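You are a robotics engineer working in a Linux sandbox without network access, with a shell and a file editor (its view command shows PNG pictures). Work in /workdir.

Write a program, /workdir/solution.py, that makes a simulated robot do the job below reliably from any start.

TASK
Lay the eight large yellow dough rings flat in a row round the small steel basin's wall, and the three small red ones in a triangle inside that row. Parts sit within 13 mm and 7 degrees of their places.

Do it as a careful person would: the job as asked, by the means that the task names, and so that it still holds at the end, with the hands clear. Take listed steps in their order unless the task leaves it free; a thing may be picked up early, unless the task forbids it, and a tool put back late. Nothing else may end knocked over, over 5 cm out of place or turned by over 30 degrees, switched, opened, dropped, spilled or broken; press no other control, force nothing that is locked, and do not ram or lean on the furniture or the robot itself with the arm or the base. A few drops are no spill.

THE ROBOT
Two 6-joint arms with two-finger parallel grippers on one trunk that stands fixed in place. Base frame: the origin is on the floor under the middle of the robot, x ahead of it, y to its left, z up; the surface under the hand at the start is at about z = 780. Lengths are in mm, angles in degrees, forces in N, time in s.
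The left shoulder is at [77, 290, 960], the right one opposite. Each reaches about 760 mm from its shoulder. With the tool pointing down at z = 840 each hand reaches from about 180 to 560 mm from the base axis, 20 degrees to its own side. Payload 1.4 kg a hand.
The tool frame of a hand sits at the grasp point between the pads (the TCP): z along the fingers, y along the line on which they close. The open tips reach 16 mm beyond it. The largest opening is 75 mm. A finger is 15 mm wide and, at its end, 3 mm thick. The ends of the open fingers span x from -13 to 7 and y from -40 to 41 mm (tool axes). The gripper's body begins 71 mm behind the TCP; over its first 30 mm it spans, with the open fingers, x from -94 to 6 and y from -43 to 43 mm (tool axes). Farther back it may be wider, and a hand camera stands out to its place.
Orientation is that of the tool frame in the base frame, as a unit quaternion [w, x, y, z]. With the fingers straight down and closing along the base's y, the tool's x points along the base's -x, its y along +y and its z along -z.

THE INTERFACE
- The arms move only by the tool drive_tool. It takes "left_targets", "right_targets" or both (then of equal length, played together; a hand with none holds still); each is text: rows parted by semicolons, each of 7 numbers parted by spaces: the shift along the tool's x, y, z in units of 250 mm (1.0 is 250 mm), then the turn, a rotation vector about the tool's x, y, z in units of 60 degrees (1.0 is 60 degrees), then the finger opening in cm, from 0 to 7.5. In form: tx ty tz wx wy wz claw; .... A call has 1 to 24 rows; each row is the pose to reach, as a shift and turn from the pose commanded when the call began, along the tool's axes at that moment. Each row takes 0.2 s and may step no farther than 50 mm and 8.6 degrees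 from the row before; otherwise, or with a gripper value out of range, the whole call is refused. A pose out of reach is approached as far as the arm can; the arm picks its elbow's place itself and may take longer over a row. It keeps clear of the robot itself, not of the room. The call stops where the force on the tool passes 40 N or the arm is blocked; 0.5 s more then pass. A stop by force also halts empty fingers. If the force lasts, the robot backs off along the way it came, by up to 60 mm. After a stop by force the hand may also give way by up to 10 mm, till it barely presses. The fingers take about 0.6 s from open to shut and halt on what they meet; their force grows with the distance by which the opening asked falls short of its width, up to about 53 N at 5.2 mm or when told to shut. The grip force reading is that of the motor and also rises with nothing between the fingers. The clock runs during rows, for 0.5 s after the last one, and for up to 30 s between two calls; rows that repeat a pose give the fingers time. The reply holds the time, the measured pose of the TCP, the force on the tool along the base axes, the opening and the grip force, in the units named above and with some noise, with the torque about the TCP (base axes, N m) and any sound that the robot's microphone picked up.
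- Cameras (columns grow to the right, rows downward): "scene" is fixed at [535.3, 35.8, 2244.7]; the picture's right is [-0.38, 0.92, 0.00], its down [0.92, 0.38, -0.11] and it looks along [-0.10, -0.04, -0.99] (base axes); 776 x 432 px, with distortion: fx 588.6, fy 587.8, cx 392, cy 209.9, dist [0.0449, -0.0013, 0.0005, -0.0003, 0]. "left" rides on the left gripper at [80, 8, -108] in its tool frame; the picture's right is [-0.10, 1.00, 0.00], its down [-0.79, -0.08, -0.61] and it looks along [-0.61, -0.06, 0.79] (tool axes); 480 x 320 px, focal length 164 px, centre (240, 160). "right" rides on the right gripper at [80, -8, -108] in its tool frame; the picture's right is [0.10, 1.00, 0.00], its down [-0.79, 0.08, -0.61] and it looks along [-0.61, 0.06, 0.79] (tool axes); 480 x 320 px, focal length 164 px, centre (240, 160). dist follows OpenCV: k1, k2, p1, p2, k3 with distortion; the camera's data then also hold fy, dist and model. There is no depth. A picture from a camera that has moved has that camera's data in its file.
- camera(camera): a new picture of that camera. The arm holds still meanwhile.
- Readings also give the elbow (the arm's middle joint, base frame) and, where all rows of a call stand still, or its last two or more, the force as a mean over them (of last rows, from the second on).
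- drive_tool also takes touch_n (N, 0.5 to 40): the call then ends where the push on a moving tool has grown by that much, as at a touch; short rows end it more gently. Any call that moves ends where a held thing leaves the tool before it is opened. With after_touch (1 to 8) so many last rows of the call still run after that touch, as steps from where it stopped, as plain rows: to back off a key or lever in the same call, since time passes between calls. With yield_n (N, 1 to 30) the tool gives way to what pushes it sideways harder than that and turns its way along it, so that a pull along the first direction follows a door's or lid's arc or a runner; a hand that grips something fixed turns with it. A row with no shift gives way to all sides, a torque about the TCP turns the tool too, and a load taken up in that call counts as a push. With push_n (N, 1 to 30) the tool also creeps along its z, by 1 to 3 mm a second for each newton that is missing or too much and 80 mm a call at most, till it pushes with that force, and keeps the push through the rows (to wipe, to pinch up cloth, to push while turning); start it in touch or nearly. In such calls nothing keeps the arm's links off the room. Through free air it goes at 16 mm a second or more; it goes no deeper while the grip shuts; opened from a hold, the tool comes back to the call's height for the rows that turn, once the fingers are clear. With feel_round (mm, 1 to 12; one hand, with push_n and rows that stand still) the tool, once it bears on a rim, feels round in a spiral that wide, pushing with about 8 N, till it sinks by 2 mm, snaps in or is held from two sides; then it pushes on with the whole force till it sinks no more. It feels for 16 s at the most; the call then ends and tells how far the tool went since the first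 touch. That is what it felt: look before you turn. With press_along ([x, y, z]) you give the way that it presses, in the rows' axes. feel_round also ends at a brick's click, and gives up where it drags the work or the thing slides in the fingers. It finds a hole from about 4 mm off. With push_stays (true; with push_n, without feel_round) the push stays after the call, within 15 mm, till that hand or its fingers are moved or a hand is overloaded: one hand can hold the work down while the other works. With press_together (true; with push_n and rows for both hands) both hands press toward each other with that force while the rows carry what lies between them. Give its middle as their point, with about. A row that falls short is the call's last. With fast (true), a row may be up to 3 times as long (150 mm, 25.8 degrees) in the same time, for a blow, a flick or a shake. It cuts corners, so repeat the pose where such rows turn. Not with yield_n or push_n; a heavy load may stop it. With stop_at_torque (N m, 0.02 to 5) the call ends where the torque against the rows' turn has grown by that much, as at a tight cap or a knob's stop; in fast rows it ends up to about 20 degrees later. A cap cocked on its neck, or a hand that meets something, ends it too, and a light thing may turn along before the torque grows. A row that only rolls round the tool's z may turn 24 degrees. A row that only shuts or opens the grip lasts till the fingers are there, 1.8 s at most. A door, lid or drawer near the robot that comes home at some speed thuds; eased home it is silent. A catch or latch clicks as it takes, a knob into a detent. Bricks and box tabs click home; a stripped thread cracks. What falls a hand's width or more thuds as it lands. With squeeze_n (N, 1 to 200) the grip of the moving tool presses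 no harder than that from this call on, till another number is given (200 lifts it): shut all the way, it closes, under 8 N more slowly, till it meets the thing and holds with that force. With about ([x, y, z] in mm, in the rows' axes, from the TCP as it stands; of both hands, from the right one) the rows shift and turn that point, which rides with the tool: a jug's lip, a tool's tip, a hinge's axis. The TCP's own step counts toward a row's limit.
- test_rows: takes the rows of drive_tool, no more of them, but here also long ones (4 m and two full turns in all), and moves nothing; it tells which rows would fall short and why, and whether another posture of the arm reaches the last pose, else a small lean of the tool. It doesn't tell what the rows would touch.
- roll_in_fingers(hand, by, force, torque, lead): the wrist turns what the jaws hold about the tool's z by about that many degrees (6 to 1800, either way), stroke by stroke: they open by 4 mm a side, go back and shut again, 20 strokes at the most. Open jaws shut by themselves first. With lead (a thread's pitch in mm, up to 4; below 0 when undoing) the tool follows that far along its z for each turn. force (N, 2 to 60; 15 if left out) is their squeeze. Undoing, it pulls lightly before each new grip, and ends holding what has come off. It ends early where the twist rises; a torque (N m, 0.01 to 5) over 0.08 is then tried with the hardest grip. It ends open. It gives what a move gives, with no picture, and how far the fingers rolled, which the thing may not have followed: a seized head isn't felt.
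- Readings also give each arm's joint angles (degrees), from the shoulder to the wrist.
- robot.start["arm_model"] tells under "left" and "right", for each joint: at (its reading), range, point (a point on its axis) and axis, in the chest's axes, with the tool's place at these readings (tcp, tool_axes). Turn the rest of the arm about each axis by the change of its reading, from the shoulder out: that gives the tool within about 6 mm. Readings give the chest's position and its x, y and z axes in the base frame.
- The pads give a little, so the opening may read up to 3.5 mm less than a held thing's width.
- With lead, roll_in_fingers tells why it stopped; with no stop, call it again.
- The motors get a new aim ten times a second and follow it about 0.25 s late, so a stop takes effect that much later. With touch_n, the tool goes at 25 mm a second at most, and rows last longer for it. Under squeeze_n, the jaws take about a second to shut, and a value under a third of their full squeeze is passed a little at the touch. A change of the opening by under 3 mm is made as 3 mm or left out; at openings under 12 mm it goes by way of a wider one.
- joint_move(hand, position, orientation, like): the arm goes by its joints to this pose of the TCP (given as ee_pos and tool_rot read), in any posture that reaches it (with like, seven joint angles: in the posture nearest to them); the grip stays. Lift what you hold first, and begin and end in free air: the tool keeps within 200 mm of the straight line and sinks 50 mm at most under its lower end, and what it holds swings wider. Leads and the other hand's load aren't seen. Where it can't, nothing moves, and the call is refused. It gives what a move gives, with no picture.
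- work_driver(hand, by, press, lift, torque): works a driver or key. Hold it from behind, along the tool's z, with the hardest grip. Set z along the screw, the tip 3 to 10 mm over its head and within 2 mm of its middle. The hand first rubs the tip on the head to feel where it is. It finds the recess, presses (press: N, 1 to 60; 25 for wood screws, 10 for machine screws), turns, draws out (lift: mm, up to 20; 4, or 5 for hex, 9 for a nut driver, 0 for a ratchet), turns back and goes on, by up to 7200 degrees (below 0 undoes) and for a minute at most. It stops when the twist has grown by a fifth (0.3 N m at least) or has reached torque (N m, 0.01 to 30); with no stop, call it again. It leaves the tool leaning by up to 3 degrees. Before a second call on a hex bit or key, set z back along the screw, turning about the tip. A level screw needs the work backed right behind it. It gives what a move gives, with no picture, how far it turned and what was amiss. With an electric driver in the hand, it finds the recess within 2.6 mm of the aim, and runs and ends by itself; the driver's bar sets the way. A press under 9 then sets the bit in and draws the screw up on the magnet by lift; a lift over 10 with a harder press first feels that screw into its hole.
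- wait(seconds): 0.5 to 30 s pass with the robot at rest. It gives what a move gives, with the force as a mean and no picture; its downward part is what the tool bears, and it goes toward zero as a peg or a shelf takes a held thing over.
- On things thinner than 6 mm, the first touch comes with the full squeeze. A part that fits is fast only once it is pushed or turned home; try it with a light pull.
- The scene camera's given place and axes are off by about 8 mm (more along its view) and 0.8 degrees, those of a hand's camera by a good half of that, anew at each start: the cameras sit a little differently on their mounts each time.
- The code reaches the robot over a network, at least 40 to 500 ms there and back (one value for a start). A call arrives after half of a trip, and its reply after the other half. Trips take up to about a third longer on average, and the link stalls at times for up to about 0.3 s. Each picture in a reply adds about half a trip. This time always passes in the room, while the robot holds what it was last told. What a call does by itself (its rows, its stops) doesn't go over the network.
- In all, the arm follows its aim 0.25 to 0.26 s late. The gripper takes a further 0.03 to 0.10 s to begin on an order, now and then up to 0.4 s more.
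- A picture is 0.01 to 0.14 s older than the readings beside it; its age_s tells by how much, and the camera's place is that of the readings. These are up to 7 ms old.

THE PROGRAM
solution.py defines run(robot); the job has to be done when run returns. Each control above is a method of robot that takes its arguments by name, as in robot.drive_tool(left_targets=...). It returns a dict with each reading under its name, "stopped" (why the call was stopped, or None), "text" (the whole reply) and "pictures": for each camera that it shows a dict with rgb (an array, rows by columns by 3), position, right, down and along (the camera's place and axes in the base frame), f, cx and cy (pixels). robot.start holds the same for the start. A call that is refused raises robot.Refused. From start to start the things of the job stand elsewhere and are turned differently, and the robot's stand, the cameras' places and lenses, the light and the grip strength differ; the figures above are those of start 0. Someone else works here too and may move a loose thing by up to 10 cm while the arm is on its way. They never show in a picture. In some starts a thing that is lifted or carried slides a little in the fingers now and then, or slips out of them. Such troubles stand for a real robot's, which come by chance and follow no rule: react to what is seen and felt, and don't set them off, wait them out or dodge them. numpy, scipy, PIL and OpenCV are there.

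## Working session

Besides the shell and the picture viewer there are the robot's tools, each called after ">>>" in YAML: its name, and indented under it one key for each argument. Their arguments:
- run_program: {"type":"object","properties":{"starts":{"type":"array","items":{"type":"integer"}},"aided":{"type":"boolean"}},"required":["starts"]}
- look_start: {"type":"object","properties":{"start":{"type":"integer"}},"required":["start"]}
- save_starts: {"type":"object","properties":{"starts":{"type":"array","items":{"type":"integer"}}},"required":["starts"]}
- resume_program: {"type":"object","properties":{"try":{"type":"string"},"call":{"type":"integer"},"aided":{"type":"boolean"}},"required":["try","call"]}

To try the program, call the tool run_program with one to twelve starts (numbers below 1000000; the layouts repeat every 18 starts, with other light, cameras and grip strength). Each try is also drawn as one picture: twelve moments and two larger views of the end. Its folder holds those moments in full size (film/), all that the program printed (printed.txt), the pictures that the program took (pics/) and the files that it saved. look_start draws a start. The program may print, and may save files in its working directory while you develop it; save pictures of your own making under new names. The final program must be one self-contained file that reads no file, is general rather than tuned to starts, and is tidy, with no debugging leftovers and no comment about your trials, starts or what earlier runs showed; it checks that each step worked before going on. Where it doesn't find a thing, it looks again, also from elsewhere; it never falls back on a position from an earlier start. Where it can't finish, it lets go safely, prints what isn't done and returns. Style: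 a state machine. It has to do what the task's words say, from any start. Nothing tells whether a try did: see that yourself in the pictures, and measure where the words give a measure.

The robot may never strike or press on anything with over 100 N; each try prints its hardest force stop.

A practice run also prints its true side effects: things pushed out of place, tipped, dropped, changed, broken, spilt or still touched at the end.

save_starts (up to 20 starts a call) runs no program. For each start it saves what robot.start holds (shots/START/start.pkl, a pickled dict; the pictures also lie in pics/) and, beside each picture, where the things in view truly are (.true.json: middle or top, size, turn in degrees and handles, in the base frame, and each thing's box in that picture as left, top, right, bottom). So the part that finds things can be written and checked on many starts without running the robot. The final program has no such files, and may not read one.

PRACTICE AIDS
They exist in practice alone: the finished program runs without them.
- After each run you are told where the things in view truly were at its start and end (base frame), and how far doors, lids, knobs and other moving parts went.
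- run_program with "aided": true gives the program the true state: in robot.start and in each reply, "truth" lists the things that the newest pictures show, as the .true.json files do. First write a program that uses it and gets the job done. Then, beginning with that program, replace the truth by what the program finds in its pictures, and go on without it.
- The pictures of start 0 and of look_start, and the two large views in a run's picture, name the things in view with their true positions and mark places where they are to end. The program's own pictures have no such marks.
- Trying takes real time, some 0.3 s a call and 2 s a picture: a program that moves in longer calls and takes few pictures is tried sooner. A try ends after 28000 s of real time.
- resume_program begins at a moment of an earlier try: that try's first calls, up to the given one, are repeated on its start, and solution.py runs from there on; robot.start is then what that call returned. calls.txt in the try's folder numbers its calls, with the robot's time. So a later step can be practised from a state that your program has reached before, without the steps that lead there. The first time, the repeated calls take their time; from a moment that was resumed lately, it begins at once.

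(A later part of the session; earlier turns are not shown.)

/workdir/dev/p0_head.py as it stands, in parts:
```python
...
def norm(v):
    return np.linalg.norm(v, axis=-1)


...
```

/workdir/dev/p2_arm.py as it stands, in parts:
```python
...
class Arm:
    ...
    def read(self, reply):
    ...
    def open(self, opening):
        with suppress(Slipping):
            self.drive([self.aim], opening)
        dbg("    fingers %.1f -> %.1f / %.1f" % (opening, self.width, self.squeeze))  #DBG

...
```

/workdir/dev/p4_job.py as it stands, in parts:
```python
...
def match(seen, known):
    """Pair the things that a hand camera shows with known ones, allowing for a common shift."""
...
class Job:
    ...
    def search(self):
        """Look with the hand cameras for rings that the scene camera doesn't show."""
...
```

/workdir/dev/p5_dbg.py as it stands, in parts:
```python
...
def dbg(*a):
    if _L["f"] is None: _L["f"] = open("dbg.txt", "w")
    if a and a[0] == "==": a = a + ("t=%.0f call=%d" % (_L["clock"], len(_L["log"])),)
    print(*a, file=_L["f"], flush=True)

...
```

```bash
cd /workdir; cat > dev/summ.py <<'E'
"""summ.py RUNPREFIX : measures and events of aided runs"""
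import sys,glob,re,numpy as np
for d in sorted(glob.glob('/workdir/runs/%s*'%sys.argv[1])):
    L=open(d+'/dbg.txt').read().split('\n')
    tab=[l for l in L if l.startswith('  table')]
    t=re.findall(r'r([\d.]+)/a(-?\d+)/z([\d.]+)/t(\d+)',tab[-1]); t=np.array(t,float).reshape(-1,4)
    s=''
    for name,sel,n,R in (('Y',t[:,0]>50,8,75),('R',t[:,0]<=50,3,25.5)):
        z=t[sel,0]*np.exp(1j*np.radians(t[sel,1]))
        if len(z):
            ph=np.angle(np.sum(np.exp(1j*n*np.angle(z))))/n; P=R*np.exp(1j*(ph+2*np.pi*np.arange(n)/n))
            s+=' %s n%d max %.1f tilt %d'%(name,len(z),abs(z[:,None]-P).min(1).max(),t[sel,3].max())
    st=[l.split()[1] for l in L if l.startswith('==')]
    c={k:st.count(k) for k in ('CALIBRATE','APPROACH','GRASP','LAY','SLIDE','INSPECT','SEARCH','RECOVER')}
    le=[np.linalg.norm(np.array(re.search(r'\[(.*?)\]',l).group(1).split(),float)[:2]) for l in L if 'LAYERR' in l and ' basin [' in l]
    bm=[float(l.split()[-1]) for l in L if 'LAYERR' in l]
    print(d.split('/')[-1],s,' '.join('%s%d'%(k[:3],v) for k,v in c.items() if v),'relay',sum('RELAY' in l for l in L),'layerr max %.1f'%max(le or [0]),'bmoved %.1f'%max(bm or [0]),'NONE',sum('NONE' in l for l in L))
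E
python dev/summ.py 044; grep -nE "table \[" runs/044_start221/dbg.txt | cut -c1-120 | head -8
```

```text
044_start216  Y n8 max 5.0 tilt 0 R n3 max 1.4 tilt 0 CAL1 APP16 GRA16 LAY15 SLI1 INS1 relay 4 layerr max 5.1 bmoved 3.4 NONE 1
044_start217  Y n8 max 5.7 tilt 0 R n3 max 4.0 tilt 0 CAL1 APP17 GRA17 LAY16 SLI3 INS2 relay 4 layerr max 8.3 bmoved 3.0 NONE 3
044_start218  Y n8 max 3.4 tilt 0 R n3 max 5.0 tilt 0 CAL1 APP17 GRA17 LAY17 SLI2 INS2 relay 6 layerr max 6.5 bmoved 3.0 NONE 5
044_start219  Y n8 max 5.0 tilt 0 R n3 max 2.2 tilt 0 CAL1 APP16 GRA16 LAY16 INS1 relay 5 layerr max 3.9 bmoved 2.8 NONE 0
044_start221  Y n8 max 3.0 tilt 0 R n3 max 1.5 tilt 0 CAL1 APP18 GRA18 LAY18 relay 6 layerr max 4.2 bmoved 97.3 NONE 1
044_start222  Y n8 max 5.4 tilt 0 R n3 max 2.6 tilt 0 CAL1 APP15 GRA13 LAY12 INS1 relay 0 layerr max 4.2 bmoved 0.5 NONE 5
044_start223  Y n8 max 6.2 tilt 0 R n3 max 1.9 tilt 0 CAL1 APP12 GRA12 LAY12 relay 1 layerr max 4.2 bmoved 1.9 NONE 1
044_start224  Y n8 max 4.2 tilt 0 R n3 max 2.7 tilt 0 CAL1 APP16 GRA16 LAY18 SLI2 INS1 relay 3 layerr max 3.1 bmoved 2.4 NONE 2
044_start227  Y n8 max 3.0 tilt 0 R n3 max 2.3 tilt 0 CAL1 APP15 GRA14 LAY14 relay 3 layerr max 3.1 bmoved 2.4 NONE 1
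044_start228  Y n8 max 3.0 tilt 0 R n3 max 2.4 tilt 0 CAL1 APP17 GRA17 LAY17 SLI2 relay 6 layerr max 3.7 bmoved 3.0 NONE 1
044_start230  Y n8 max 6.0 tilt 0 R n3 max 3.4 tilt 0 CAL1 APP14 GRA13 LAY13 INS2 relay 2 layerr max 6.1 bmoved 2.2 NONE 4
044_start233  Y n8 max 4.1 tilt 0 R n3 max 5.9 tilt 0 CAL1 APP12 GRA11 LAY11 INS2 relay 0 layerr max 7.6 bmoved 2.2 NONE 3
3:  table [461.4 -61.7] 11 placed 0 phase {'yellow': 0, 'red': 0} basin err [0.2 0.2] TRUE 
33:  table [461.4 -61.7] 11 placed 0 phase {'yellow': 0, 'red': 0} basin err [0.2 0.2] TRUE 
73:  table [ 524.3 -135.9] 11 placed 0 phase {'yellow': 0, 'red': 0} basin err [ 0.7 -0.5] TRUE 
108:  table [ 524.3 -135.9] 11 placed 1 phase {'yellow': 0, 'red': 0} basin err [ 0.7 -0.5] TRUE r76.0/a-2/z789.0/t0
143:  table [ 524.3 -135.9] 11 placed 1 phase {'yellow': 0, 'red': 0} basin err [ 0.6 -0.5] TRUE r76.0/a-2/z789.0/t0
183:  table [ 525.9 -135.5] 11 placed 2 phase {'yellow': 0, 'red': 0} basin err [ 0.2 -0.1] TRUE r75.0/a-44/z789.0/t0 r7
217:  table [ 525.9 -135.5] 11 placed 2 phase {'yellow': 0, 'red': 0} basin err [ 0.2 -0.1] TRUE r75.0/a-44/z789.0/t0 r7
256:  table [ 526.5 -135.3] 11 placed 3 phase {'yellow': 0, 'red': 0} basin err [0.8 0.1] TRUE r75.7/a-43/z789.0/t0 r74.
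```

```bash
cd /workdir; sed -n 30,76p runs/044_start221/dbg.txt | cut -c1-210; echo; echo 222; grep -n -B22 -A14 "held.*NONE" runs/044_start222/dbg.txt | grep -v fingers | cut -c1-200 | head -90
```

```text
right seen 4 rim [455.3 -65.6 819.4] pairs 3 tips [2, 4] mount [ 4.9  1.2 -2. ] offsets [-0.1 -1.2  1.4  1.3 -0.7  0.2] [11.6  0.3  0.1]
right seen 3 rim [459.1 -65.7 818.2] pairs 3 tips [2, 4] mount [ 4.9  1.2 -2. ] offsets [ 0.1 -0.7  1.   1.2 -0.4  0.2] [10.1  1.  -0.1]
== SURVEY t=151 call=61
  table [461.4 -61.7] 11 placed 0 phase {'yellow': 0, 'red': 0} basin err [0.2 0.2] TRUE 
   in basin 
== DECIDE t=151 call=62
  transfer right yellow [397.5 121.4 797. ] tilt 0 -> [536.4 -61.7 789. ]  cost 1.7 slant -20 wrist [-21.5   0.3   2.1] tries 0
== APPROACH t=151 call=62
    fingers 69.4 -> 68.8 / 0.0
  hover d [-2.7  1.1  6.1] tilt 2 dir -158 q 0.88 guess tilt 0 dir 0 true d [-0.2 -0.2  0. ] tilt 0
== GRASP t=166 call=66
  low 26 miss [ 0.2 -0.5  1.1] d [-1.7 -1.6  3.1] tilt 2 dir -148 q 0.85 guess tilt 0 dir 0 true d [-0.2 -0.2  0. ] tilt 0
  low 13 miss [ 0.3 -0.4 -0.7] d [-1.5 -1.9  1.4] tilt 1 dir -154 q 0.79 guess tilt 0 dir 0 true d [-0.2 -0.2  0. ] tilt 0
  STOPPED drive_tool stopped in row 8 (right hand): the force on the tool changed by as much as was asked; the 
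    stop at 2.6
  down [-2.4 -0.7 -1.9] True bend 37
    fingers 55.9 -> 55.9 / 0.1
    fingers 53.8 -> 53.3 / 1.5
    fingers 51.2 -> 50.3 / 1.2
  held [-1.   0.  12.9] [-20.   0.] -> d [ 2.9 -0.4 -0.5] [1.2 1.9] q 0.86 sq 1.4 w 50.3 exp tilt 1 true d [3.9 1.2 0.7] tilt 0
== CARRY t=183 call=77
  drop wrist [-21.5  -2.2  -3.2] closing vs radial -66 back vs inward 156 ring tilt 0 clear wall 9.4 rings 99.0
  held [-1.   0.  12.9] [-20.   0.] -> d [ 3.9  0.3 -2.6] [1.5 0.4] q 0.88 sq 1.3 w 50.3 exp tilt 0 true d [ 2.1  0.4 -2.2] tilt 1
  rim None None
== CARRY t=190 call=80
  drop wrist [-21.5  -0.3   2.1] closing vs radial 37 back vs inward 127 ring tilt 0 clear wall 37.0 rings 48.3
  held [-1.   0.  12.9] [-20.   0.] -> d [ 4.3 -0.  -2.7] [0.3 0.8] q 0.91 sq 1.4 w 50.3 exp tilt 0 true d [ 3.4  0.1 -0.4] tilt 1
  target [0. 0. 0.] gap 46.1
== LAY t=194 call=82
  low 26 miss [-1.4  0.2 -2.8]
  held [-1.   0.  12.9] [-20.   0.] -> d [ 4.6  0.1 -3. ] [-1.   0.9] q 0.80 sq 1.3 w 50.3 exp tilt 0 true d [ 3.3  0.1 -0.6] tilt 1
  near NEW[ -5.5 -23.6   0.6] q0.8 [0.6 2.2 0.9] q0.7
  target [0. 0. 0.] gap 46.1
  low 13 miss [-1.1  0.3 -0.6]
  held [-1.   0.  12.9] [-20.   0.] -> d [ 3.8 -0.  -2.1] [-0.3  1.3] q 0.71 sq 0.9 w 50.3 exp tilt 0 true d [ 2.6 -1.1 -0.4] tilt 1
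  near [-1.   2.8  0.8] q0.8
  target [0. 0. 0.] gap 46.1
  STOPPED drive_tool stopped in row 9 (right hand): the force on the tool changed by as much as was asked; the 
    stop at 0.9
  laid [-1.   0.5  0.9] True bend 32
    fingers 57.4 -> 57.4 / 0.0
== SURVEY t=208 call=90
  LAYERR yellow board [ 1.   0.  -0.3] tilt 0 basin moved 97.3
  table [ 524.3 -135.9] 11 placed 0 phase {'yellow': 0, 'red': 0} basin err [ 0.7 -0.5] TRUE 
   in basin 
== DECIDE t=216 call=93
  transfer right yellow [404.  123.2 797. ] tilt 0 -> [ 599.3 -135.9  789. ]  cost 5.4 slant -20 wrist [-21.5  -0.3   2.1] tries 1

222
308-  LAYERR yellow basin [-0.6 -1.3  0.2] tilt 0 basin moved 0.0
309-  table [366.1 -43.4] 11 placed 7 phase {'yellow': 0, 'red': 0} basin err [0.4 0.4] TRUE r74.2/a-134/z789.0/t0 r72.1/a2/z789.0/t0 r77.0/a89/z789.0/t0 r74.2/a136/z789.0/t0 r76.4/a47/z789.0/t0 r75.0
310-   in basin r73.7/a135 r74.2/a-134 r72.5/a-47 r71.3/a2 r76.5/a89 r75.7/a47 r74.9/a-91
311-== DECIDE t=488 call=265
312-  transfer left yellow [214.5 156.6 789.3] tilt 11 -> [291.1 -43.4 789. ]  cost 5.8 slant 20 wrist [ 7.8 -4.6 27.6] tries 1
313-== APPROACH t=488 call=265
315-  hover d [0.1 1.3 8.2] tilt 20 dir 108 q 0.84 guess tilt 11 dir 148 true d [0.7 0.2 4.7] tilt 22
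316-  transfer left yellow [214.5 156.6 792.5] tilt 20 -> [291.1 -43.4 789. ]  cost 14.5 slant 20 wrist [  4.2 -32.8  63.6] tries 2
317-  hover d [ 0.3 -0.3  0.3] tilt 19 dir 95 q 0.85 guess tilt 20 dir 108 true d [0.7 0.2 1.5] tilt 22
318-== GRASP t=505 call=271
319-  low 26 miss [-1.   2.7 -0.6] d [-0.3  1.4  2.3] tilt 20 dir 96 q 0.80 guess tilt 19 dir 95 true d [0.7 0.2 1.9] tilt 22
320-  low 13 miss [ 0.3  0.7 -0. ] d [-0.5  0.3  1.8] tilt 20 dir 97 q 0.84 guess tilt 19 dir 95 true d [0.7 0.2 1.9] tilt 22
321-  STOPPED drive_tool stopped in row 6 (left hand): the force on the tool changed by as much as was asked; the c
322-    stop at 3.6
323-  down [ 3.7  3.  -3. ] True bend 24
327-  held [-1.2  0.1 15.5] [17.9 -4. ] -> d [-0.8 16.3 -1.2] [-32.5  -4.5] q 0.52 sq 0.1 w 50.1 exp tilt 19 true d [-31.2  13.1  52.3] tilt 20
328-== CARRY t=518 call=282
329-  drop wrist [  6.6 -10.1  71.8] closing vs radial -66 back vs inward 24 ring tilt 5 clear wall 10.4 rings 3.2
330:  held [-1.2  0.1 15.5] [17.9 -4. ] -> NONE sq 0.0 w 50.1 exp tilt 5 true d [-17.8 -56.4  59.3] tilt 0
331-  rim [-0.8 -0.2 -1. ] q 0.48
332-  near [ 1.8  0.5 -0.2] q0.8 [ 0.5  1.2 -0. ] q0.7
333-  target [0. 0. 0.] gap 1.3
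334-== LAY t=522 call=284
335-  low 26 miss [-2.  -1.  -1.2]
336:  held [-1.2  0.1 15.5] [17.9 -4. ] -> NONE sq 0.0 w 50.1 exp tilt 5 true d [ -8.4 -56.8  25.8] tilt 0
338-== SURVEY t=529 call=289
339-  table [366.1 -43.4] 11 placed 7 phase {'yellow': 0, 'red': 0} basin err [0.4 0.4] TRUE r74.2/a-134/z789.0/t0 r72.1/a2/z789.0/t0 r77.0/a89/z789.0/t0 r74.2/a136/z789.0/t0 r76.4/a47/z789.0/t0 r75.0
340-   in basin r73.7/a135 r72.5/a-47 r74.1/a-134 r71.3/a2 r76.6/a89 r75.1/a-91 r75.8/a47
341-== DECIDE t=536 call=292
342-  transfer left yellow [213.2 155.8 792.3] tilt 20 -> [291.1 -43.4 789. ]  cost 6.2 slant 25 wrist [ 5.2  0.7 37.6] tries 0
343-== APPROACH t=536 call=292
345-  hover d [-0.5  1.   4.3] tilt 13 dir 127 q 0.79 guess tilt 20 dir 180 true d [-0.   0.   0.7] tilt 20
346-  transfer left yellow [213.2 155.8 790. ] tilt 13 -> [291.1 -43.4 789. ]  cost 6.1 slant 15 wrist [ 2.7 -7.3 25.7] tries 1
347-  hover d [-0.4 -0.7  0.4] tilt 17 dir 118 q 0.84 guess tilt 13 dir 127 true d [-0.  0.  3.] tilt 20
348-== GRASP t=551 call=298
349-  low 26 miss [-1.6  1.1 -0.2] d [ 0.3  0.2 -0.9] tilt 19 dir 124 q 0.79 guess tilt 17 dir 118 true d [-0.   0.   1.8] tilt 20
350-  low 13 miss [-0.5  0.4 -0.1] d [ 0.3 -0.2 -0.6] tilt 20 dir 118 q 0.69 guess tilt 17 dir 118 true d [-0.   0.   1.8] tilt 20
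--
449-  transfer right red [ 292.9 -418.1  797. ] tilt 0 -> [353.4 -65.5 789. ]  cost 0.0 slant 0 wrist [ 0.2  1.6 73. ] tries 0
450-== APPROACH t=699 call=380
452-  hover d [ 2.1  2.4 -3.9] tilt 2 dir 131 q 0.87 guess tilt 0 dir 0 true d [-0.2 -0.7  0. ] tilt 0
453-== GRASP t=711 call=384
454-  low 26 miss [ 0.8  0.3 -0.7] d [ 1.   1.8 -3.5] tilt 5 dir 117 q 0.77 guess tilt 0 dir 0 true d [-0.2 -0.7  0. ] tilt 0
455-  low 13 miss [ 0.8  0.5 -0.4] d [ 0.4  2.4 -3.8] tilt 4 dir 128 q 0.74 guess tilt 0 dir 0 true d [-0.2 -0.7  0. ] tilt 0
456-  STOPPED drive_tool stopped in row 8 (right hand): the force on the tool changed by as much as was asked; the 
457-    stop at 2.7
458-  down [ 1.9  0.5 -2.7] True bend 47
462-  held [-1.  0. 11.] [0. 0.] -> d [ 0.7  0.1 -0.4] [-2.5 -2.9] q 0.75 sq 1.4 w 34.6 exp tilt 0 true d [ 2.7 -1.1 -0.5] tilt 0
463-== CARRY t=723 call=395
464-  drop wrist [ 0.2  1.6 15.9] closing vs radial 84 back vs inward 6 ring tilt 0 clear wall 62.5 rings 8.1
465-  held [-1.  0. 11.] [0. 0.] -> d [0.  1.2 0.5] [ 1.2 -6.9] q 0.75 sq 1.3 w 34.6 exp tilt 1 true d [ 0.9 -0.9  0.3] tilt 1
466-  rim [-1.   1.3 -0.4] q 0.62
467-  near [ 0.9  1.8 -0.7] q0.8 [ 1.   0.9 -0.1] q0.8 [0.9 0.9 0.5] q0.8 [ 0.4 -0.2  0.1] q0.7 [ 2.1  1.6 -1.8] q0.7 [0.9 0.4 0.3] q0.7 [-1.1  0.5  0. ] q0.7
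468-  target [0. 0. 0.] gap 4.7
469-== LAY t=728 call=397
470-  low 26 miss [0.5 2.  0.5]
471:  held [-1.  0. 11.] [0. 0.] -> NONE sq 1.4 w 34.6 exp tilt 0 true d [1.4 0.6 1.5] tilt 0
472-  rim [ 0.5  0.4 -0.1] q 0.51
473-  near [ 1.   2.2 -0.7] q0.8 [0.9 0.9 0.7] q0.8 [ 1.8  1.3 -0.5] q0.8 [0.9 0.1 0.1] q0.7 [ 2.1 -0.3  0.2] q0.7 [ 1.8  0.9 -0.7] q0.7
474-  target [0. 0. 0.] gap 4.7
475-  low 13 miss [-0.3  1.6 -0.6]
476-  held [-1.  0. 11.] [0. 0.] -> d [ 0.7  0.  -1.1] [ 3.9 -2.2] q 0.65 sq 1.6 w 34.6 exp tilt 0 true d [1.1 0.7 1.3] tilt 0
477-  rim [-0.2  0.2 -0.1] q 0.47
478-  near [1.2 2.2 0.1] q0.8 [1.5 1.3 0.3] q0.8 [ 2.6 -0.7  0.4] q0.8 [1.3 0.7 0.9] q0.8 [ 0.6  0.7 -0.8] q0.7 [ 1.8  0.9 -0.4] q0.7 [4.1 3.6 0. ] q0.6
479-  target [0. 0. 0.] gap 4.7
480-  STOPPED drive_tool stopped in row 8 (right hand): the force on the tool changed by as much as was asked; the 
481-    stop at 2.1
482-  laid [1.8 0.8 2.1] True bend 66
484-== SURVEY t=741 call=405
485-  LAYERR red basin [-0.6 -1.2  0. ] tilt 0 basin moved 0.0
```

```bash
cd /workdir; cat > dev/fails.py <<'E'
"""fails.py RUNPREFIX : transfers that did not end in a plain lay"""
import sys,glob,re
for d in sorted(sum((glob.glob('/workdir/runs/%s*'%a) for a in sys.argv[1:]),[])):
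    txt=open(d+'/dbg.txt').read()
    for part in txt.split('== DECIDE')[1:]:
        st=re.findall(r'== (\w+)',part)
        if st[:1]==['APPROACH'] and (st!=['APPROACH','GRASP','CARRY','LAY','SURVEY'] or '  laid' not in part):
            print('#####',d.split('/')[-1],st)
            for l in part.split('\n'):
                if not re.match(r'\s+(fingers|table|in basin|near|STOPPED.*(as was asked|left the tool))',l) and l.strip() and not l.startswith('=='): print(l[:165])
E
python dev/fails.py 043 044 | head -230
```

```text
##### 043_start1 ['APPROACH', 'GRASP', 'CARRY', 'CARRY', 'LAY', 'SURVEY']
 t=305 call=168
  transfer left yellow [459.3 314.8 797. ] tilt 0 -> [536.5 -46.6 789. ]  cost 15.9 slant -20 wrist [-19.4  -9.9 -25.3] tries 0
  hover d [ 3.1 -1.9 -3.1] tilt 1 dir -96 q 0.91 guess tilt 0 dir 0 true d [0.2 0.3 0. ] tilt 0
  low 26 miss [ 0.1 -1.  -1.2] d [ 0.3 -0.7 -1.1] tilt 1 dir -81 q 0.88 guess tilt 0 dir 0 true d [0.2 0.3 0. ] tilt 0
  low 13 miss [ 0.6  0.5 -1.5] d [ 0.9 -0.7 -1. ] tilt 1 dir -89 q 0.85 guess tilt 0 dir 0 true d [0.2 0.3 0. ] tilt 0
    stop at 2.1
  down [-1.3 -0.6 -1.8] True bend 70
  held [-1.   0.  12.9] [-20.   0.] -> d [ 3.2 -0.4 -2.3] [-0.3 -0.6] q 0.84 sq 0.9 w 50.4 exp tilt 1 true d [ 4.2  0.6 -2.1] tilt 0
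  drop wrist [-15.   -7.4 -25. ] closing vs radial -28 back vs inward 62 ring tilt 5 clear wall 236.1 rings 27.5
  held [-1.   0.  12.9] [-20.   0.] -> d [ 4.   0.1 -3.4] [-1.  -0.6] q 0.90 sq 0.7 w 50.4 exp tilt 5 true d [ 3.9 -0.5 -3.1] tilt 5
  target [0. 0. 0.] gap 29.4
  low 26 miss [-0.9  0.2 -0.2]
  held [-1.   0.  12.9] [-20.   0.] -> d [ 3.9  0.  -3.2] [-1.3 -0.7] q 0.86 sq 1.0 w 50.4 exp tilt 5 true d [ 3.5  0.7 -2.2] tilt 5
  target [0. 0. 0.] gap 28.6
  low 13 miss [-2.3  0.2  0.9]
  held [-1.   0.  12.9] [-20.   0.] -> d [ 3.2 -0.2 -1.9] [-1.1 -0.4] q 0.79 sq 1.2 w 50.4 exp tilt 5 true d [ 3.2  0.4 -2.7] tilt 6
  target [0. 0. 0.] gap 28.7
  laid [-1.1 -3.8 -3.9] False bend 75
  LAYERR yellow board [ 1.5 -0.5 -0.4] tilt 0 basin moved 0.1
##### 043_start1 ['APPROACH', 'GRASP', 'CARRY', 'CARRY', 'LAY', 'SURVEY']
 t=347 call=198
  transfer left yellow [550.2 312.  797. ] tilt 0 -> [536.5 -46.6 789. ]  cost 16.0 slant -20 wrist [-19.6  -9.5 -24.4] tries 0
  hover d [ 3.7 -3.4 -4.1] tilt 2 dir -158 q 0.90 guess tilt 0 dir 0 true d [0.1 0.1 0. ] tilt 0
  low 26 miss [-0.1 -1.5 -0.1] d [ 1.3 -0.9 -1.8] tilt 2 dir -153 q 0.91 guess tilt 0 dir 0 true d [0.1 0.1 0. ] tilt 0
  low 13 miss [-0.3 -1.1 -1.4] d [ 1.  -0.9 -1.2] tilt 1 dir -162 q 0.89 guess tilt 0 dir 0 true d [0.1 0.1 0. ] tilt 0
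    stop at 3.1
  down [-1.5  0.4 -2.8] True bend 51
  held [-1.   0.  12.9] [-20.   0.] -> d [ 3.5  0.3 -2.2] [-0.6 -0.1] q 0.93 sq 0.9 w 49.7 exp tilt 1 true d [ 5.6  1.4 -1.9] tilt 1
  drop wrist [-15.1  -7.2 -24.5] closing vs radial -15 back vs inward 75 ring tilt 5 clear wall 248.0 rings 34.7
  held [-1.   0.  12.9] [-20.   0.] -> d [ 3.1  0.1 -1.5] [-0.6 -0.6] q 0.89 sq 1.3 w 49.7 exp tilt 5 true d [ 4.4 -0.4 -2.6] tilt 5
  target [0. 0. 0.] gap 35.9
  low 26 miss [-0.5  0.5  1.3]
  held [-1.   0.  12.9] [-20.   0.] -> d [ 3.2 -0.2 -1.6] [-0.3 -0.1] q 0.95 sq 0.9 w 49.7 exp tilt 5 true d [ 4.4  0.6 -3. ] tilt 5
  target [0. 0. 0.] gap 37.0
  low 13 miss [-0.4 -0.7  3.3]
  held [-1.   0.  12.9] [-20.   0.] -> d [ 2.9 -0.2 -1.3] [ 0.1 -0.4] q 0.88 sq 0.6 w 49.7 exp tilt 5 true d [ 3.5  0.8 -3.3] tilt 5
  target [0. 0. 0.] gap 35.8
  laid [ 0.5 -1.4 -1.1] False bend 42
  LAYERR yellow board [ 2.   0.4 -0.5] tilt 0 basin moved 0.0
##### 043_start9 ['APPROACH', 'GRASP', 'SURVEY']
 t=363 call=162
  transfer right yellow [574.4  31.2 797. ] tilt 0 -> [ 586.7 -103.2  789. ]  cost 9.4 slant 35 wrist [-14.5 -30.5 111.5] tries 0
  hover d [-2.5  3.  -2. ] tilt 17 dir 54 q 0.93 guess tilt 0 dir 0 true d [-0.4 -0.1  0. ] tilt 0
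  transfer right yellow [574.4  31.2 803.2] tilt 17 -> [ 586.7 -103.2  789. ]  cost 19.9 slant -45 wrist [-30.1  -1.5   1.2] tries 1
  hover d [ 5.7  1.3 -2.2] tilt 1 dir -78 q 0.91 guess tilt 17 dir 54 true d [-0.4 -0.1 -6.2] tilt 0
  transfer right yellow [574.4  31.2 797. ] tilt 0 -> [ 586.7 -103.2  789. ]  cost 13.3 slant 40 wrist [-16.3 -35.3 111.7] tries 1
  hover d [-7.1 -3.5 -0.1] tilt 1 dir -78 q 0.89 guess tilt 0 dir 0 true d [-0.4 -0.1  0. ] tilt 0
  low 26 miss [-3.5  0.   2. ] d [-1.   0.1 -0.6] tilt 1 dir -84 q 0.91 guess tilt 0 dir 0 true d [-0.4 -0.1  0. ] tilt 0
  low 13 miss [-1.5  0.8 -0.2] d [-0.2 -0.5 -0.8] tilt 1 dir -87 q 0.91 guess tilt 0 dir 0 true d [-0.4 -0.1  0. ] tilt 0
    stop at 8.1
    stop at 8.6
  down [ 5.  -0.8 -7. ] True bend 24
##### 044_start216 ['APPROACH', 'GRASP', 'SURVEY']
 t=154 call=74
  transfer right yellow [388.   90.7 797. ] tilt 0 -> [ 606.4 -127.5  789. ]  cost 2.6 slant -15 wrist [-17.2  -8.  -28.8] tries 0
  hover d [-0.2  1.5  2. ] tilt 1 dir 92 q 0.90 guess tilt 0 dir 0 true d [-0.7 -0.5  0. ] tilt 0
  low 26 miss [ 0.4  0.1 -0.5] d [-0.9  0.2  0.9] tilt 1 dir 105 q 0.88 guess tilt 0 dir 0 true d [-0.7 -0.5  0. ] tilt 0
  low 13 miss [-0.8  0.6 -1.9] d [-0.6 -0.3  0.3] tilt 1 dir 114 q 0.88 guess tilt 0 dir 0 true d [-0.7 -0.5  0. ] tilt 0
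    stop at 3.0
  down [-0.2  0.7 -3. ] True bend 41
  held [-1.   0.  12.4] [-15.   0.] -> NONE sq 0.1 w 49.8 exp tilt 0 true d [18.1 -6.6 53.6] tilt 0
##### 044_start217 ['APPROACH', 'GRASP', 'SURVEY']
 t=181 call=88
  transfer right yellow [436.8  75.  791.5] tilt 17 -> [ 567.6 -116.   789. ]  cost 1.4 slant -15 wrist [ -10.3   -2.7 -103.7] tries 0
  hover d [ 1.1  3.5 -1.1] tilt 19 dir -113 q 0.92 guess tilt 17 dir -101 true d [-0.3 -0.4  0.5] tilt 17
  low 26 miss [ 1.1 -0.3  0.2] NONE guess tilt 19 dir -113 true d [ -6.1 -29.1  -7.2] tilt 0
  low 13 miss [ 0.1  2.  -1.6] NONE guess tilt 19 dir -113 true d [ -6.1 -29.1  -7.2] tilt 0
##### 044_start221 ['APPROACH', 'GRASP', 'CARRY', 'CARRY', 'LAY', 'SURVEY']
 t=151 call=62
  transfer right yellow [397.5 121.4 797. ] tilt 0 -> [536.4 -61.7 789. ]  cost 1.7 slant -20 wrist [-21.5   0.3   2.1] tries 0
  hover d [-2.7  1.1  6.1] tilt 2 dir -158 q 0.88 guess tilt 0 dir 0 true d [-0.2 -0.2  0. ] tilt 0
  low 26 miss [ 0.2 -0.5  1.1] d [-1.7 -1.6  3.1] tilt 2 dir -148 q 0.85 guess tilt 0 dir 0 true d [-0.2 -0.2  0. ] tilt 0
  low 13 miss [ 0.3 -0.4 -0.7] d [-1.5 -1.9  1.4] tilt 1 dir -154 q 0.79 guess tilt 0 dir 0 true d [-0.2 -0.2  0. ] tilt 0
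    stop at 2.6
  down [-2.4 -0.7 -1.9] True bend 37
  held [-1.   0.  12.9] [-20.   0.] -> d [ 2.9 -0.4 -0.5] [1.2 1.9] q 0.86 sq 1.4 w 50.3 exp tilt 1 true d [3.9 1.2 0.7] tilt 0
  drop wrist [-21.5  -2.2  -3.2] closing vs radial -66 back vs inward 156 ring tilt 0 clear wall 9.4 rings 99.0
  held [-1.   0.  12.9] [-20.   0.] -> d [ 3.9  0.3 -2.6] [1.5 0.4] q 0.88 sq 1.3 w 50.3 exp tilt 0 true d [ 2.1  0.4 -2.2] tilt 1
  rim None None
  drop wrist [-21.5  -0.3   2.1] closing vs radial 37 back vs inward 127 ring tilt 0 clear wall 37.0 rings 48.3
  held [-1.   0.  12.9] [-20.   0.] -> d [ 4.3 -0.  -2.7] [0.3 0.8] q 0.91 sq 1.4 w 50.3 exp tilt 0 true d [ 3.4  0.1 -0.4] tilt 1
  target [0. 0. 0.] gap 46.1
  low 26 miss [-1.4  0.2 -2.8]
  held [-1.   0.  12.9] [-20.   0.] -> d [ 4.6  0.1 -3. ] [-1.   0.9] q 0.80 sq 1.3 w 50.3 exp tilt 0 true d [ 3.3  0.1 -0.6] tilt 1
  target [0. 0. 0.] gap 46.1
  low 13 miss [-1.1  0.3 -0.6]
  held [-1.   0.  12.9] [-20.   0.] -> d [ 3.8 -0.  -2.1] [-0.3  1.3] q 0.71 sq 0.9 w 50.3 exp tilt 0 true d [ 2.6 -1.1 -0.4] tilt 1
  target [0. 0. 0.] gap 46.1
    stop at 0.9
  laid [-1.   0.5  0.9] True bend 32
  LAYERR yellow board [ 1.   0.  -0.3] tilt 0 basin moved 97.3
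##### 044_start222 ['APPROACH', 'SURVEY']
 t=418 call=229
  transfer right yellow [214.5 156.7 792.3] tilt 20 -> [313.1   9.6 789. ]  cost 3.3 slant 25 wrist [  0.1   7.6 -67.9] tries 0
  hover d [2.  1.3 7.9] tilt 11 dir 148 q 0.74 guess tilt 20 dir -179 true d [0.7 0.1 1.7] tilt 22
##### 044_start222 ['APPROACH', 'GRASP', 'CARRY', 'LAY', 'SURVEY']
 t=488 call=265
  transfer left yellow [214.5 156.6 789.3] tilt 11 -> [291.1 -43.4 789. ]  cost 5.8 slant 20 wrist [ 7.8 -4.6 27.6] tries 1
  hover d [0.1 1.3 8.2] tilt 20 dir 108 q 0.84 guess tilt 11 dir 148 true d [0.7 0.2 4.7] tilt 22
  transfer left yellow [214.5 156.6 792.5] tilt 20 -> [291.1 -43.4 789. ]  cost 14.5 slant 20 wrist [  4.2 -32.8  63.6] tries 2
  hover d [ 0.3 -0.3  0.3] tilt 19 dir 95 q 0.85 guess tilt 20 dir 108 true d [0.7 0.2 1.5] tilt 22
  low 26 miss [-1.   2.7 -0.6] d [-0.3  1.4  2.3] tilt 20 dir 96 q 0.80 guess tilt 19 dir 95 true d [0.7 0.2 1.9] tilt 22
  low 13 miss [ 0.3  0.7 -0. ] d [-0.5  0.3  1.8] tilt 20 dir 97 q 0.84 guess tilt 19 dir 95 true d [0.7 0.2 1.9] tilt 22
    stop at 3.6
  down [ 3.7  3.  -3. ] True bend 24
  held [-1.2  0.1 15.5] [17.9 -4. ] -> d [-0.8 16.3 -1.2] [-32.5  -4.5] q 0.52 sq 0.1 w 50.1 exp tilt 19 true d [-31.2  13.1  52.3] tilt 20
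  drop wrist [  6.6 -10.1  71.8] closing vs radial -66 back vs inward 24 ring tilt 5 clear wall 10.4 rings 3.2
  held [-1.2  0.1 15.5] [17.9 -4. ] -> NONE sq 0.0 w 50.1 exp tilt 5 true d [-17.8 -56.4  59.3] tilt 0
  rim [-0.8 -0.2 -1. ] q 0.48
  target [0. 0. 0.] gap 1.3
  low 26 miss [-2.  -1.  -1.2]
  held [-1.2  0.1 15.5] [17.9 -4. ] -> NONE sq 0.0 w 50.1 exp tilt 5 true d [ -8.4 -56.8  25.8] tilt 0
##### 044_start222 ['APPROACH', 'GRASP', 'SURVEY']
 t=536 call=292
  transfer left yellow [213.2 155.8 792.3] tilt 20 -> [291.1 -43.4 789. ]  cost 6.2 slant 25 wrist [ 5.2  0.7 37.6] tries 0
  hover d [-0.5  1.   4.3] tilt 13 dir 127 q 0.79 guess tilt 20 dir 180 true d [-0.   0.   0.7] tilt 20
  transfer left yellow [213.2 155.8 790. ] tilt 13 -> [291.1 -43.4 789. ]  cost 6.1 slant 15 wrist [ 2.7 -7.3 25.7] tries 1
  hover d [-0.4 -0.7  0.4] tilt 17 dir 118 q 0.84 guess tilt 13 dir 127 true d [-0.  0.  3.] tilt 20
  low 26 miss [-1.6  1.1 -0.2] d [ 0.3  0.2 -0.9] tilt 19 dir 124 q 0.79 guess tilt 17 dir 118 true d [-0.   0.   1.8] tilt 20
  low 13 miss [-0.5  0.4 -0.1] d [ 0.3 -0.2 -0.6] tilt 20 dir 118 q 0.69 guess tilt 17 dir 118 true d [-0.   0.   1.8] tilt 20
    stop at 11.4
    stop at 11.6
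  down [  1.6   0.6 -11.7] True bend 42
##### 044_start222 ['APPROACH', 'SURVEY']
 t=747 call=408
  transfer right red [ 340.7 -254.6  791.1] tilt 27 -> [353.3 -21.3 789. ]  cost 0.5 slant -10 wrist [16.4  5.1 -9.3] tries 0
  hover NONE guess tilt 27 dir -7 true d [ 35.9 -44.1  -6.1] tilt 0
right seen 7 rim [ 242.5 -333.1  816.9] pairs 7 tips [2, 2] mount [-3.4 -1.9  6.5] offsets [ 0.4 -0.6  0.9 -0.5  1.3  1. ] [-8.3  2.7 -0.2]
  hover NONE guess tilt 27 dir -7 true d [ 46.8 -62.   -6.1] tilt 0
##### 044_start224 ['APPROACH', 'GRASP', 'CARRY', 'LAY', 'CARRY', 'LAY', 'SURVEY']
 t=741 call=358
  transfer right yellow [428.1  51.3 797. ] tilt 0 -> [ 419.6 -144.2  789. ]  cost 5.1 slant -20 wrist [-17.   -8.4 -17.9] tries 1
  hover d [ 1.6  0.1 -0.2] tilt 2 dir -61 q 0.87 guess tilt 0 dir 0 true d [-0.5  0.9  0. ] tilt 0
  low 26 miss [ 0.5 -0.1  1.2] d [-1.5  0.7 -0.3] tilt 2 dir -62 q 0.83 guess tilt 0 dir 0 true d [-0.5  0.9  0. ] tilt 0
  low 13 miss [-0.6  0.5  1. ] d [ 0.7  0.8 -0.9] tilt 2 dir -71 q 0.75 guess tilt 0 dir 0 true d [-0.5  0.9  0. ] tilt 0
    stop at 1.7
  down [-1.3  0.1 -1.3] True bend 36
  held [-1.   0.  12.9] [-20.   0.] -> d [ 2.  -0.4 -1. ] [ 0.1 -1.2] q 0.92 sq 0.9 w 50.6 exp tilt 0 true d [ 2.6  0.1 -0.5] tilt 0
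  drop wrist [  9.5  16.6 112.8] closing vs radial 42 back vs inward 132 ring tilt 0 clear wall 3.4 rings 3.7
  held [-1.   0.  12.9] [-20.   0.] -> d [ 1.3 -0.2  0.1] [-1.5  0.4] q 0.64 sq 1.2 w 50.6 exp tilt 0 true d [ 4.8 -2.5 -3. ] tilt 1
  rim [-7.1  1.1 -3.7] q 0.34
  target [-0.5  1.   0. ] gap 0.8
  low 26 miss [ 0.8  1.1 -1.9]
  held [-1.   0.  12.9] [-20.   0.] -> d [ 0.7 -0.4  0.3] [ 2.1 -1.6] q 0.88 sq 1.2 w 50.6 exp tilt 0 true d [0.1 2.7 0.7] tilt 1
  rim [ 1.1  2.5 -1. ] q 0.20
  target [-0.5  1.   0. ] gap 0.8
  low 13 miss [ 0.4 -1.5 -2. ]
  held [-1.   0.  12.9] [-20.   0.] -> d [ 1.  -0.4  0.1] [-0.7  0. ] q 0.65 sq 0.7 w 50.6 exp tilt 1 true d [0.8 0.7 1.3] tilt 1
  rim None None
  drop wrist [-17.   -8.4 -18. ] closing vs radial 5 back vs inward 95 ring tilt 0 clear wall 52.2 rings 83.0
  held [-1.   0.  12.9] [-20.   0.] -> d [ 1.9 -0.3 -0.6] [-0.2 -1.4] q 0.91 sq 1.0 w 50.6 exp tilt 1 true d [ 2.   0.8 -0. ] tilt 1
  target [0. 0. 0.] gap 50.0
  low 26 miss [-0.  -0.6  0.5]
  held [-1.   0.  12.9] [-20.   0.] -> d [ 2.1 -0.3 -1. ] [-0.4 -1.4] q 0.89 sq 0.7 w 50.6 exp tilt 0 true d [ 1.9 -0.4 -0.2] tilt 0
  target [0. 0. 0.] gap 50.0
  low 13 miss [-1.7 -2.5 -3.3]
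  held [-1.   0.  12.9] [-20.   0.] -> d [ 2.3 -0.4 -1.5] [-0.7 -2.3] q 0.76 sq 0.7 w 50.6 exp tilt 1 true d [ 0.6 -0.7 -0.7] tilt 0
  target [0. 0. 0.] gap 50.0
    stop at -0.0
  laid [ 0. -1. -0.] True bend 37
  LAYERR yellow board [ 0.1 -1.9 -0. ] tilt 0 basin moved 0.0
##### 044_start224 ['APPROACH', 'GRASP', 'CARRY', 'LAY', 'CARRY', 'LAY', 'SURVEY']
 t=817 call=395
  transfer right yellow [429.   49.3 797. ] tilt 0 -> [ 419.6 -144.2  789. ]  cost 5.1 slant -20 wrist [-17.1  -8.3 -17.7] tries 2
  hover d [-0.3  1.8 -0.8] tilt 3 dir -63 q 0.87 guess tilt 0 dir 0 true d [-0.3  1.   0. ] tilt 0
  low 26 miss [ 1.1  0.5 -1.1] d [ 0.1 -0.6 -0.1] tilt 2 dir -66 q 0.86 guess tilt 0 dir 0 true d [-0.3  1.   0. ] tilt 0
  low 13 miss [ 1.6 -2.6  2.3] d [-0.1  0.5 -0.2] tilt 3 dir -59 q 0.77 guess tilt 0 dir 0 true d [-0.3  1.   0. ] tilt 0
    stop at 1.5
  down [-0.8 -1.3 -1.3] True bend 38
  held [-1.   0.  12.9] [-20.   0.] -> d [ 0.9 -0.4 -0.4] [-0.1 -1.4] q 0.89 sq 1.1 w 49.9 exp tilt 1 true d [1.  0.3 0.3] tilt 0
  drop wrist [  9.5  16.5 112.9] closing vs radial 42 back vs inward 132 ring tilt 0 clear wall 3.3 rings 4.1
  held [-1.   0.  12.9] [-20.   0.] -> d [ 0.4  0.6 -2. ] [ 2.4 -3.5] q 0.63 sq 1.4 w 49.9 exp tilt 0 true d [ 3.6 -3.  -2.8] tilt 2
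  rim [-7.   1.8 -3.8] q 0.35
  target [-0.5  1.   0. ] gap 0.8
  low 26 miss [-0.7  0.6 -1.3]
  held [-1.   0.  12.9] [-20.   0.] -> d [-0.1 -0.5  0.4] [ 1.8 -2.1] q 0.85 sq 0.9 w 49.9 exp tilt 1 true d [-0.5  2.3  1.6] tilt 1
  rim [ 0.9  1.8 -0.8] q 0.18
  target [-0.5  1.   0. ] gap 0.8
  low 13 miss [ 0.5 -3.  -3. ]
  held [-1.   0.  12.9] [-20.   0.] -> d [ 0.  -0.2  0.7] [ 0.1 -0.2] q 0.74 sq 1.0 w 49.9 exp tilt 0 true d [-0.4  0.4  2.2] tilt 1
  rim None None
  drop wrist [-21.5 -11.  -19.7] closing vs radial 7 back vs inward 97 ring tilt 5 clear wall 69.7 rings 99.0
  held [-1.   0.  12.9] [-20.   0.] -> d [ 0.9 -0.4 -0.4] [ 0.  -1.3] q 0.90 sq 0.7 w 49.9 exp tilt 5 true d [1.4 0.7 0.5] tilt 5
  target [0. 0. 0.] gap 50.0
  low 26 miss [-1.6  0.1 -1.2]
  held [-1.   0.  12.9] [-20.   0.] -> d [ 1.1 -0.4 -0.5] [-0.6 -1.5] q 0.89 sq 1.1 w 49.9 exp tilt 5 true d [0.5 0.4 0.3] tilt 5
  target [0. 0. 0.] gap 50.0
  low 13 miss [-1.2  1.1 -0. ]
  held [-1.   0.  12.9] [-20.   0.] -> d [ 1.2 -0.4 -0.7] [-0.4 -1.6] q 0.85 sq 1.0 w 49.9 exp tilt 5 true d [ 1.4 -0.1  0. ] tilt 5
  target [0. 0. 0.] gap 50.0
    stop at -1.3
  laid [-0.1 -1.8 -1.3] False bend 40
  LAYERR yellow board [-0.2 -3.1  0.1] tilt 0 basin moved 0.0
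##### 044_start227 ['APPROACH', 'SURVEY']
 t=716 call=353
  transfer left yellow [544.1 404.4 797. ] tilt 0 -> [417.1 -61.8 789. ]  cost 6.0 slant -15 wrist [-15.3   2.9  10.2] tries 0
  hover NONE guess tilt 0 dir 0 true d [-88.8 -13.2   0. ] tilt 0
left seen 1 rim None pairs 1 tips [2, 2] mount [ 3.3  1.4 -9.8] offsets [-0.   0.1  2.3 -1.8  0.   0.9] [ 3.  -2.9  9. ]
##### 044_start230 ['APPROACH', 'SURVEY']
 t=128 call=59
  transfer right yellow [337.6 166.9 797. ] tilt 0 -> [510.9 -45.1 789. ]  cost 1.6 slant -20 wrist [-20.    1.1   3.6] tries 0
  hover NONE guess tilt 0 dir 0 true d [26.3 26.2  0. ] tilt 0
right seen 9 rim None pairs 5 tips [2, 2] mount [-2.3 -4.8 -1.4] offsets [-2.2  0.9  0.2 -0.8 -1.1 -0.4] [-22.9  14.4   4.3]
  hover NONE guess tilt 0 dir 0 true d [26.3 26.2  0. ] tilt 0
##### 044_start233 ['APPROACH', 'SURVEY']
 t=216 call=115
  transfer right yellow [383.2 130.8 797. ] tilt 0 -> [431.3 -92.4 789. ]  cost 1.6 slant -20 wrist [-16.5  -1.7   6. ] tries 0
  hover NONE guess tilt 0 dir 0 true d [-67.3   5.6   0. ] tilt 0
right seen 6 rim None pairs 4 tips [2, 2] mount [-6.5  9.2  4.9] offsets [-0.8  0.2 -1.1 -2.1 -2.   5.2] [ 0.8 -3.5 -2.7]
  hover NONE guess tilt 0 dir 0 true d [-67.3   5.6   0. ] tilt 0
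```

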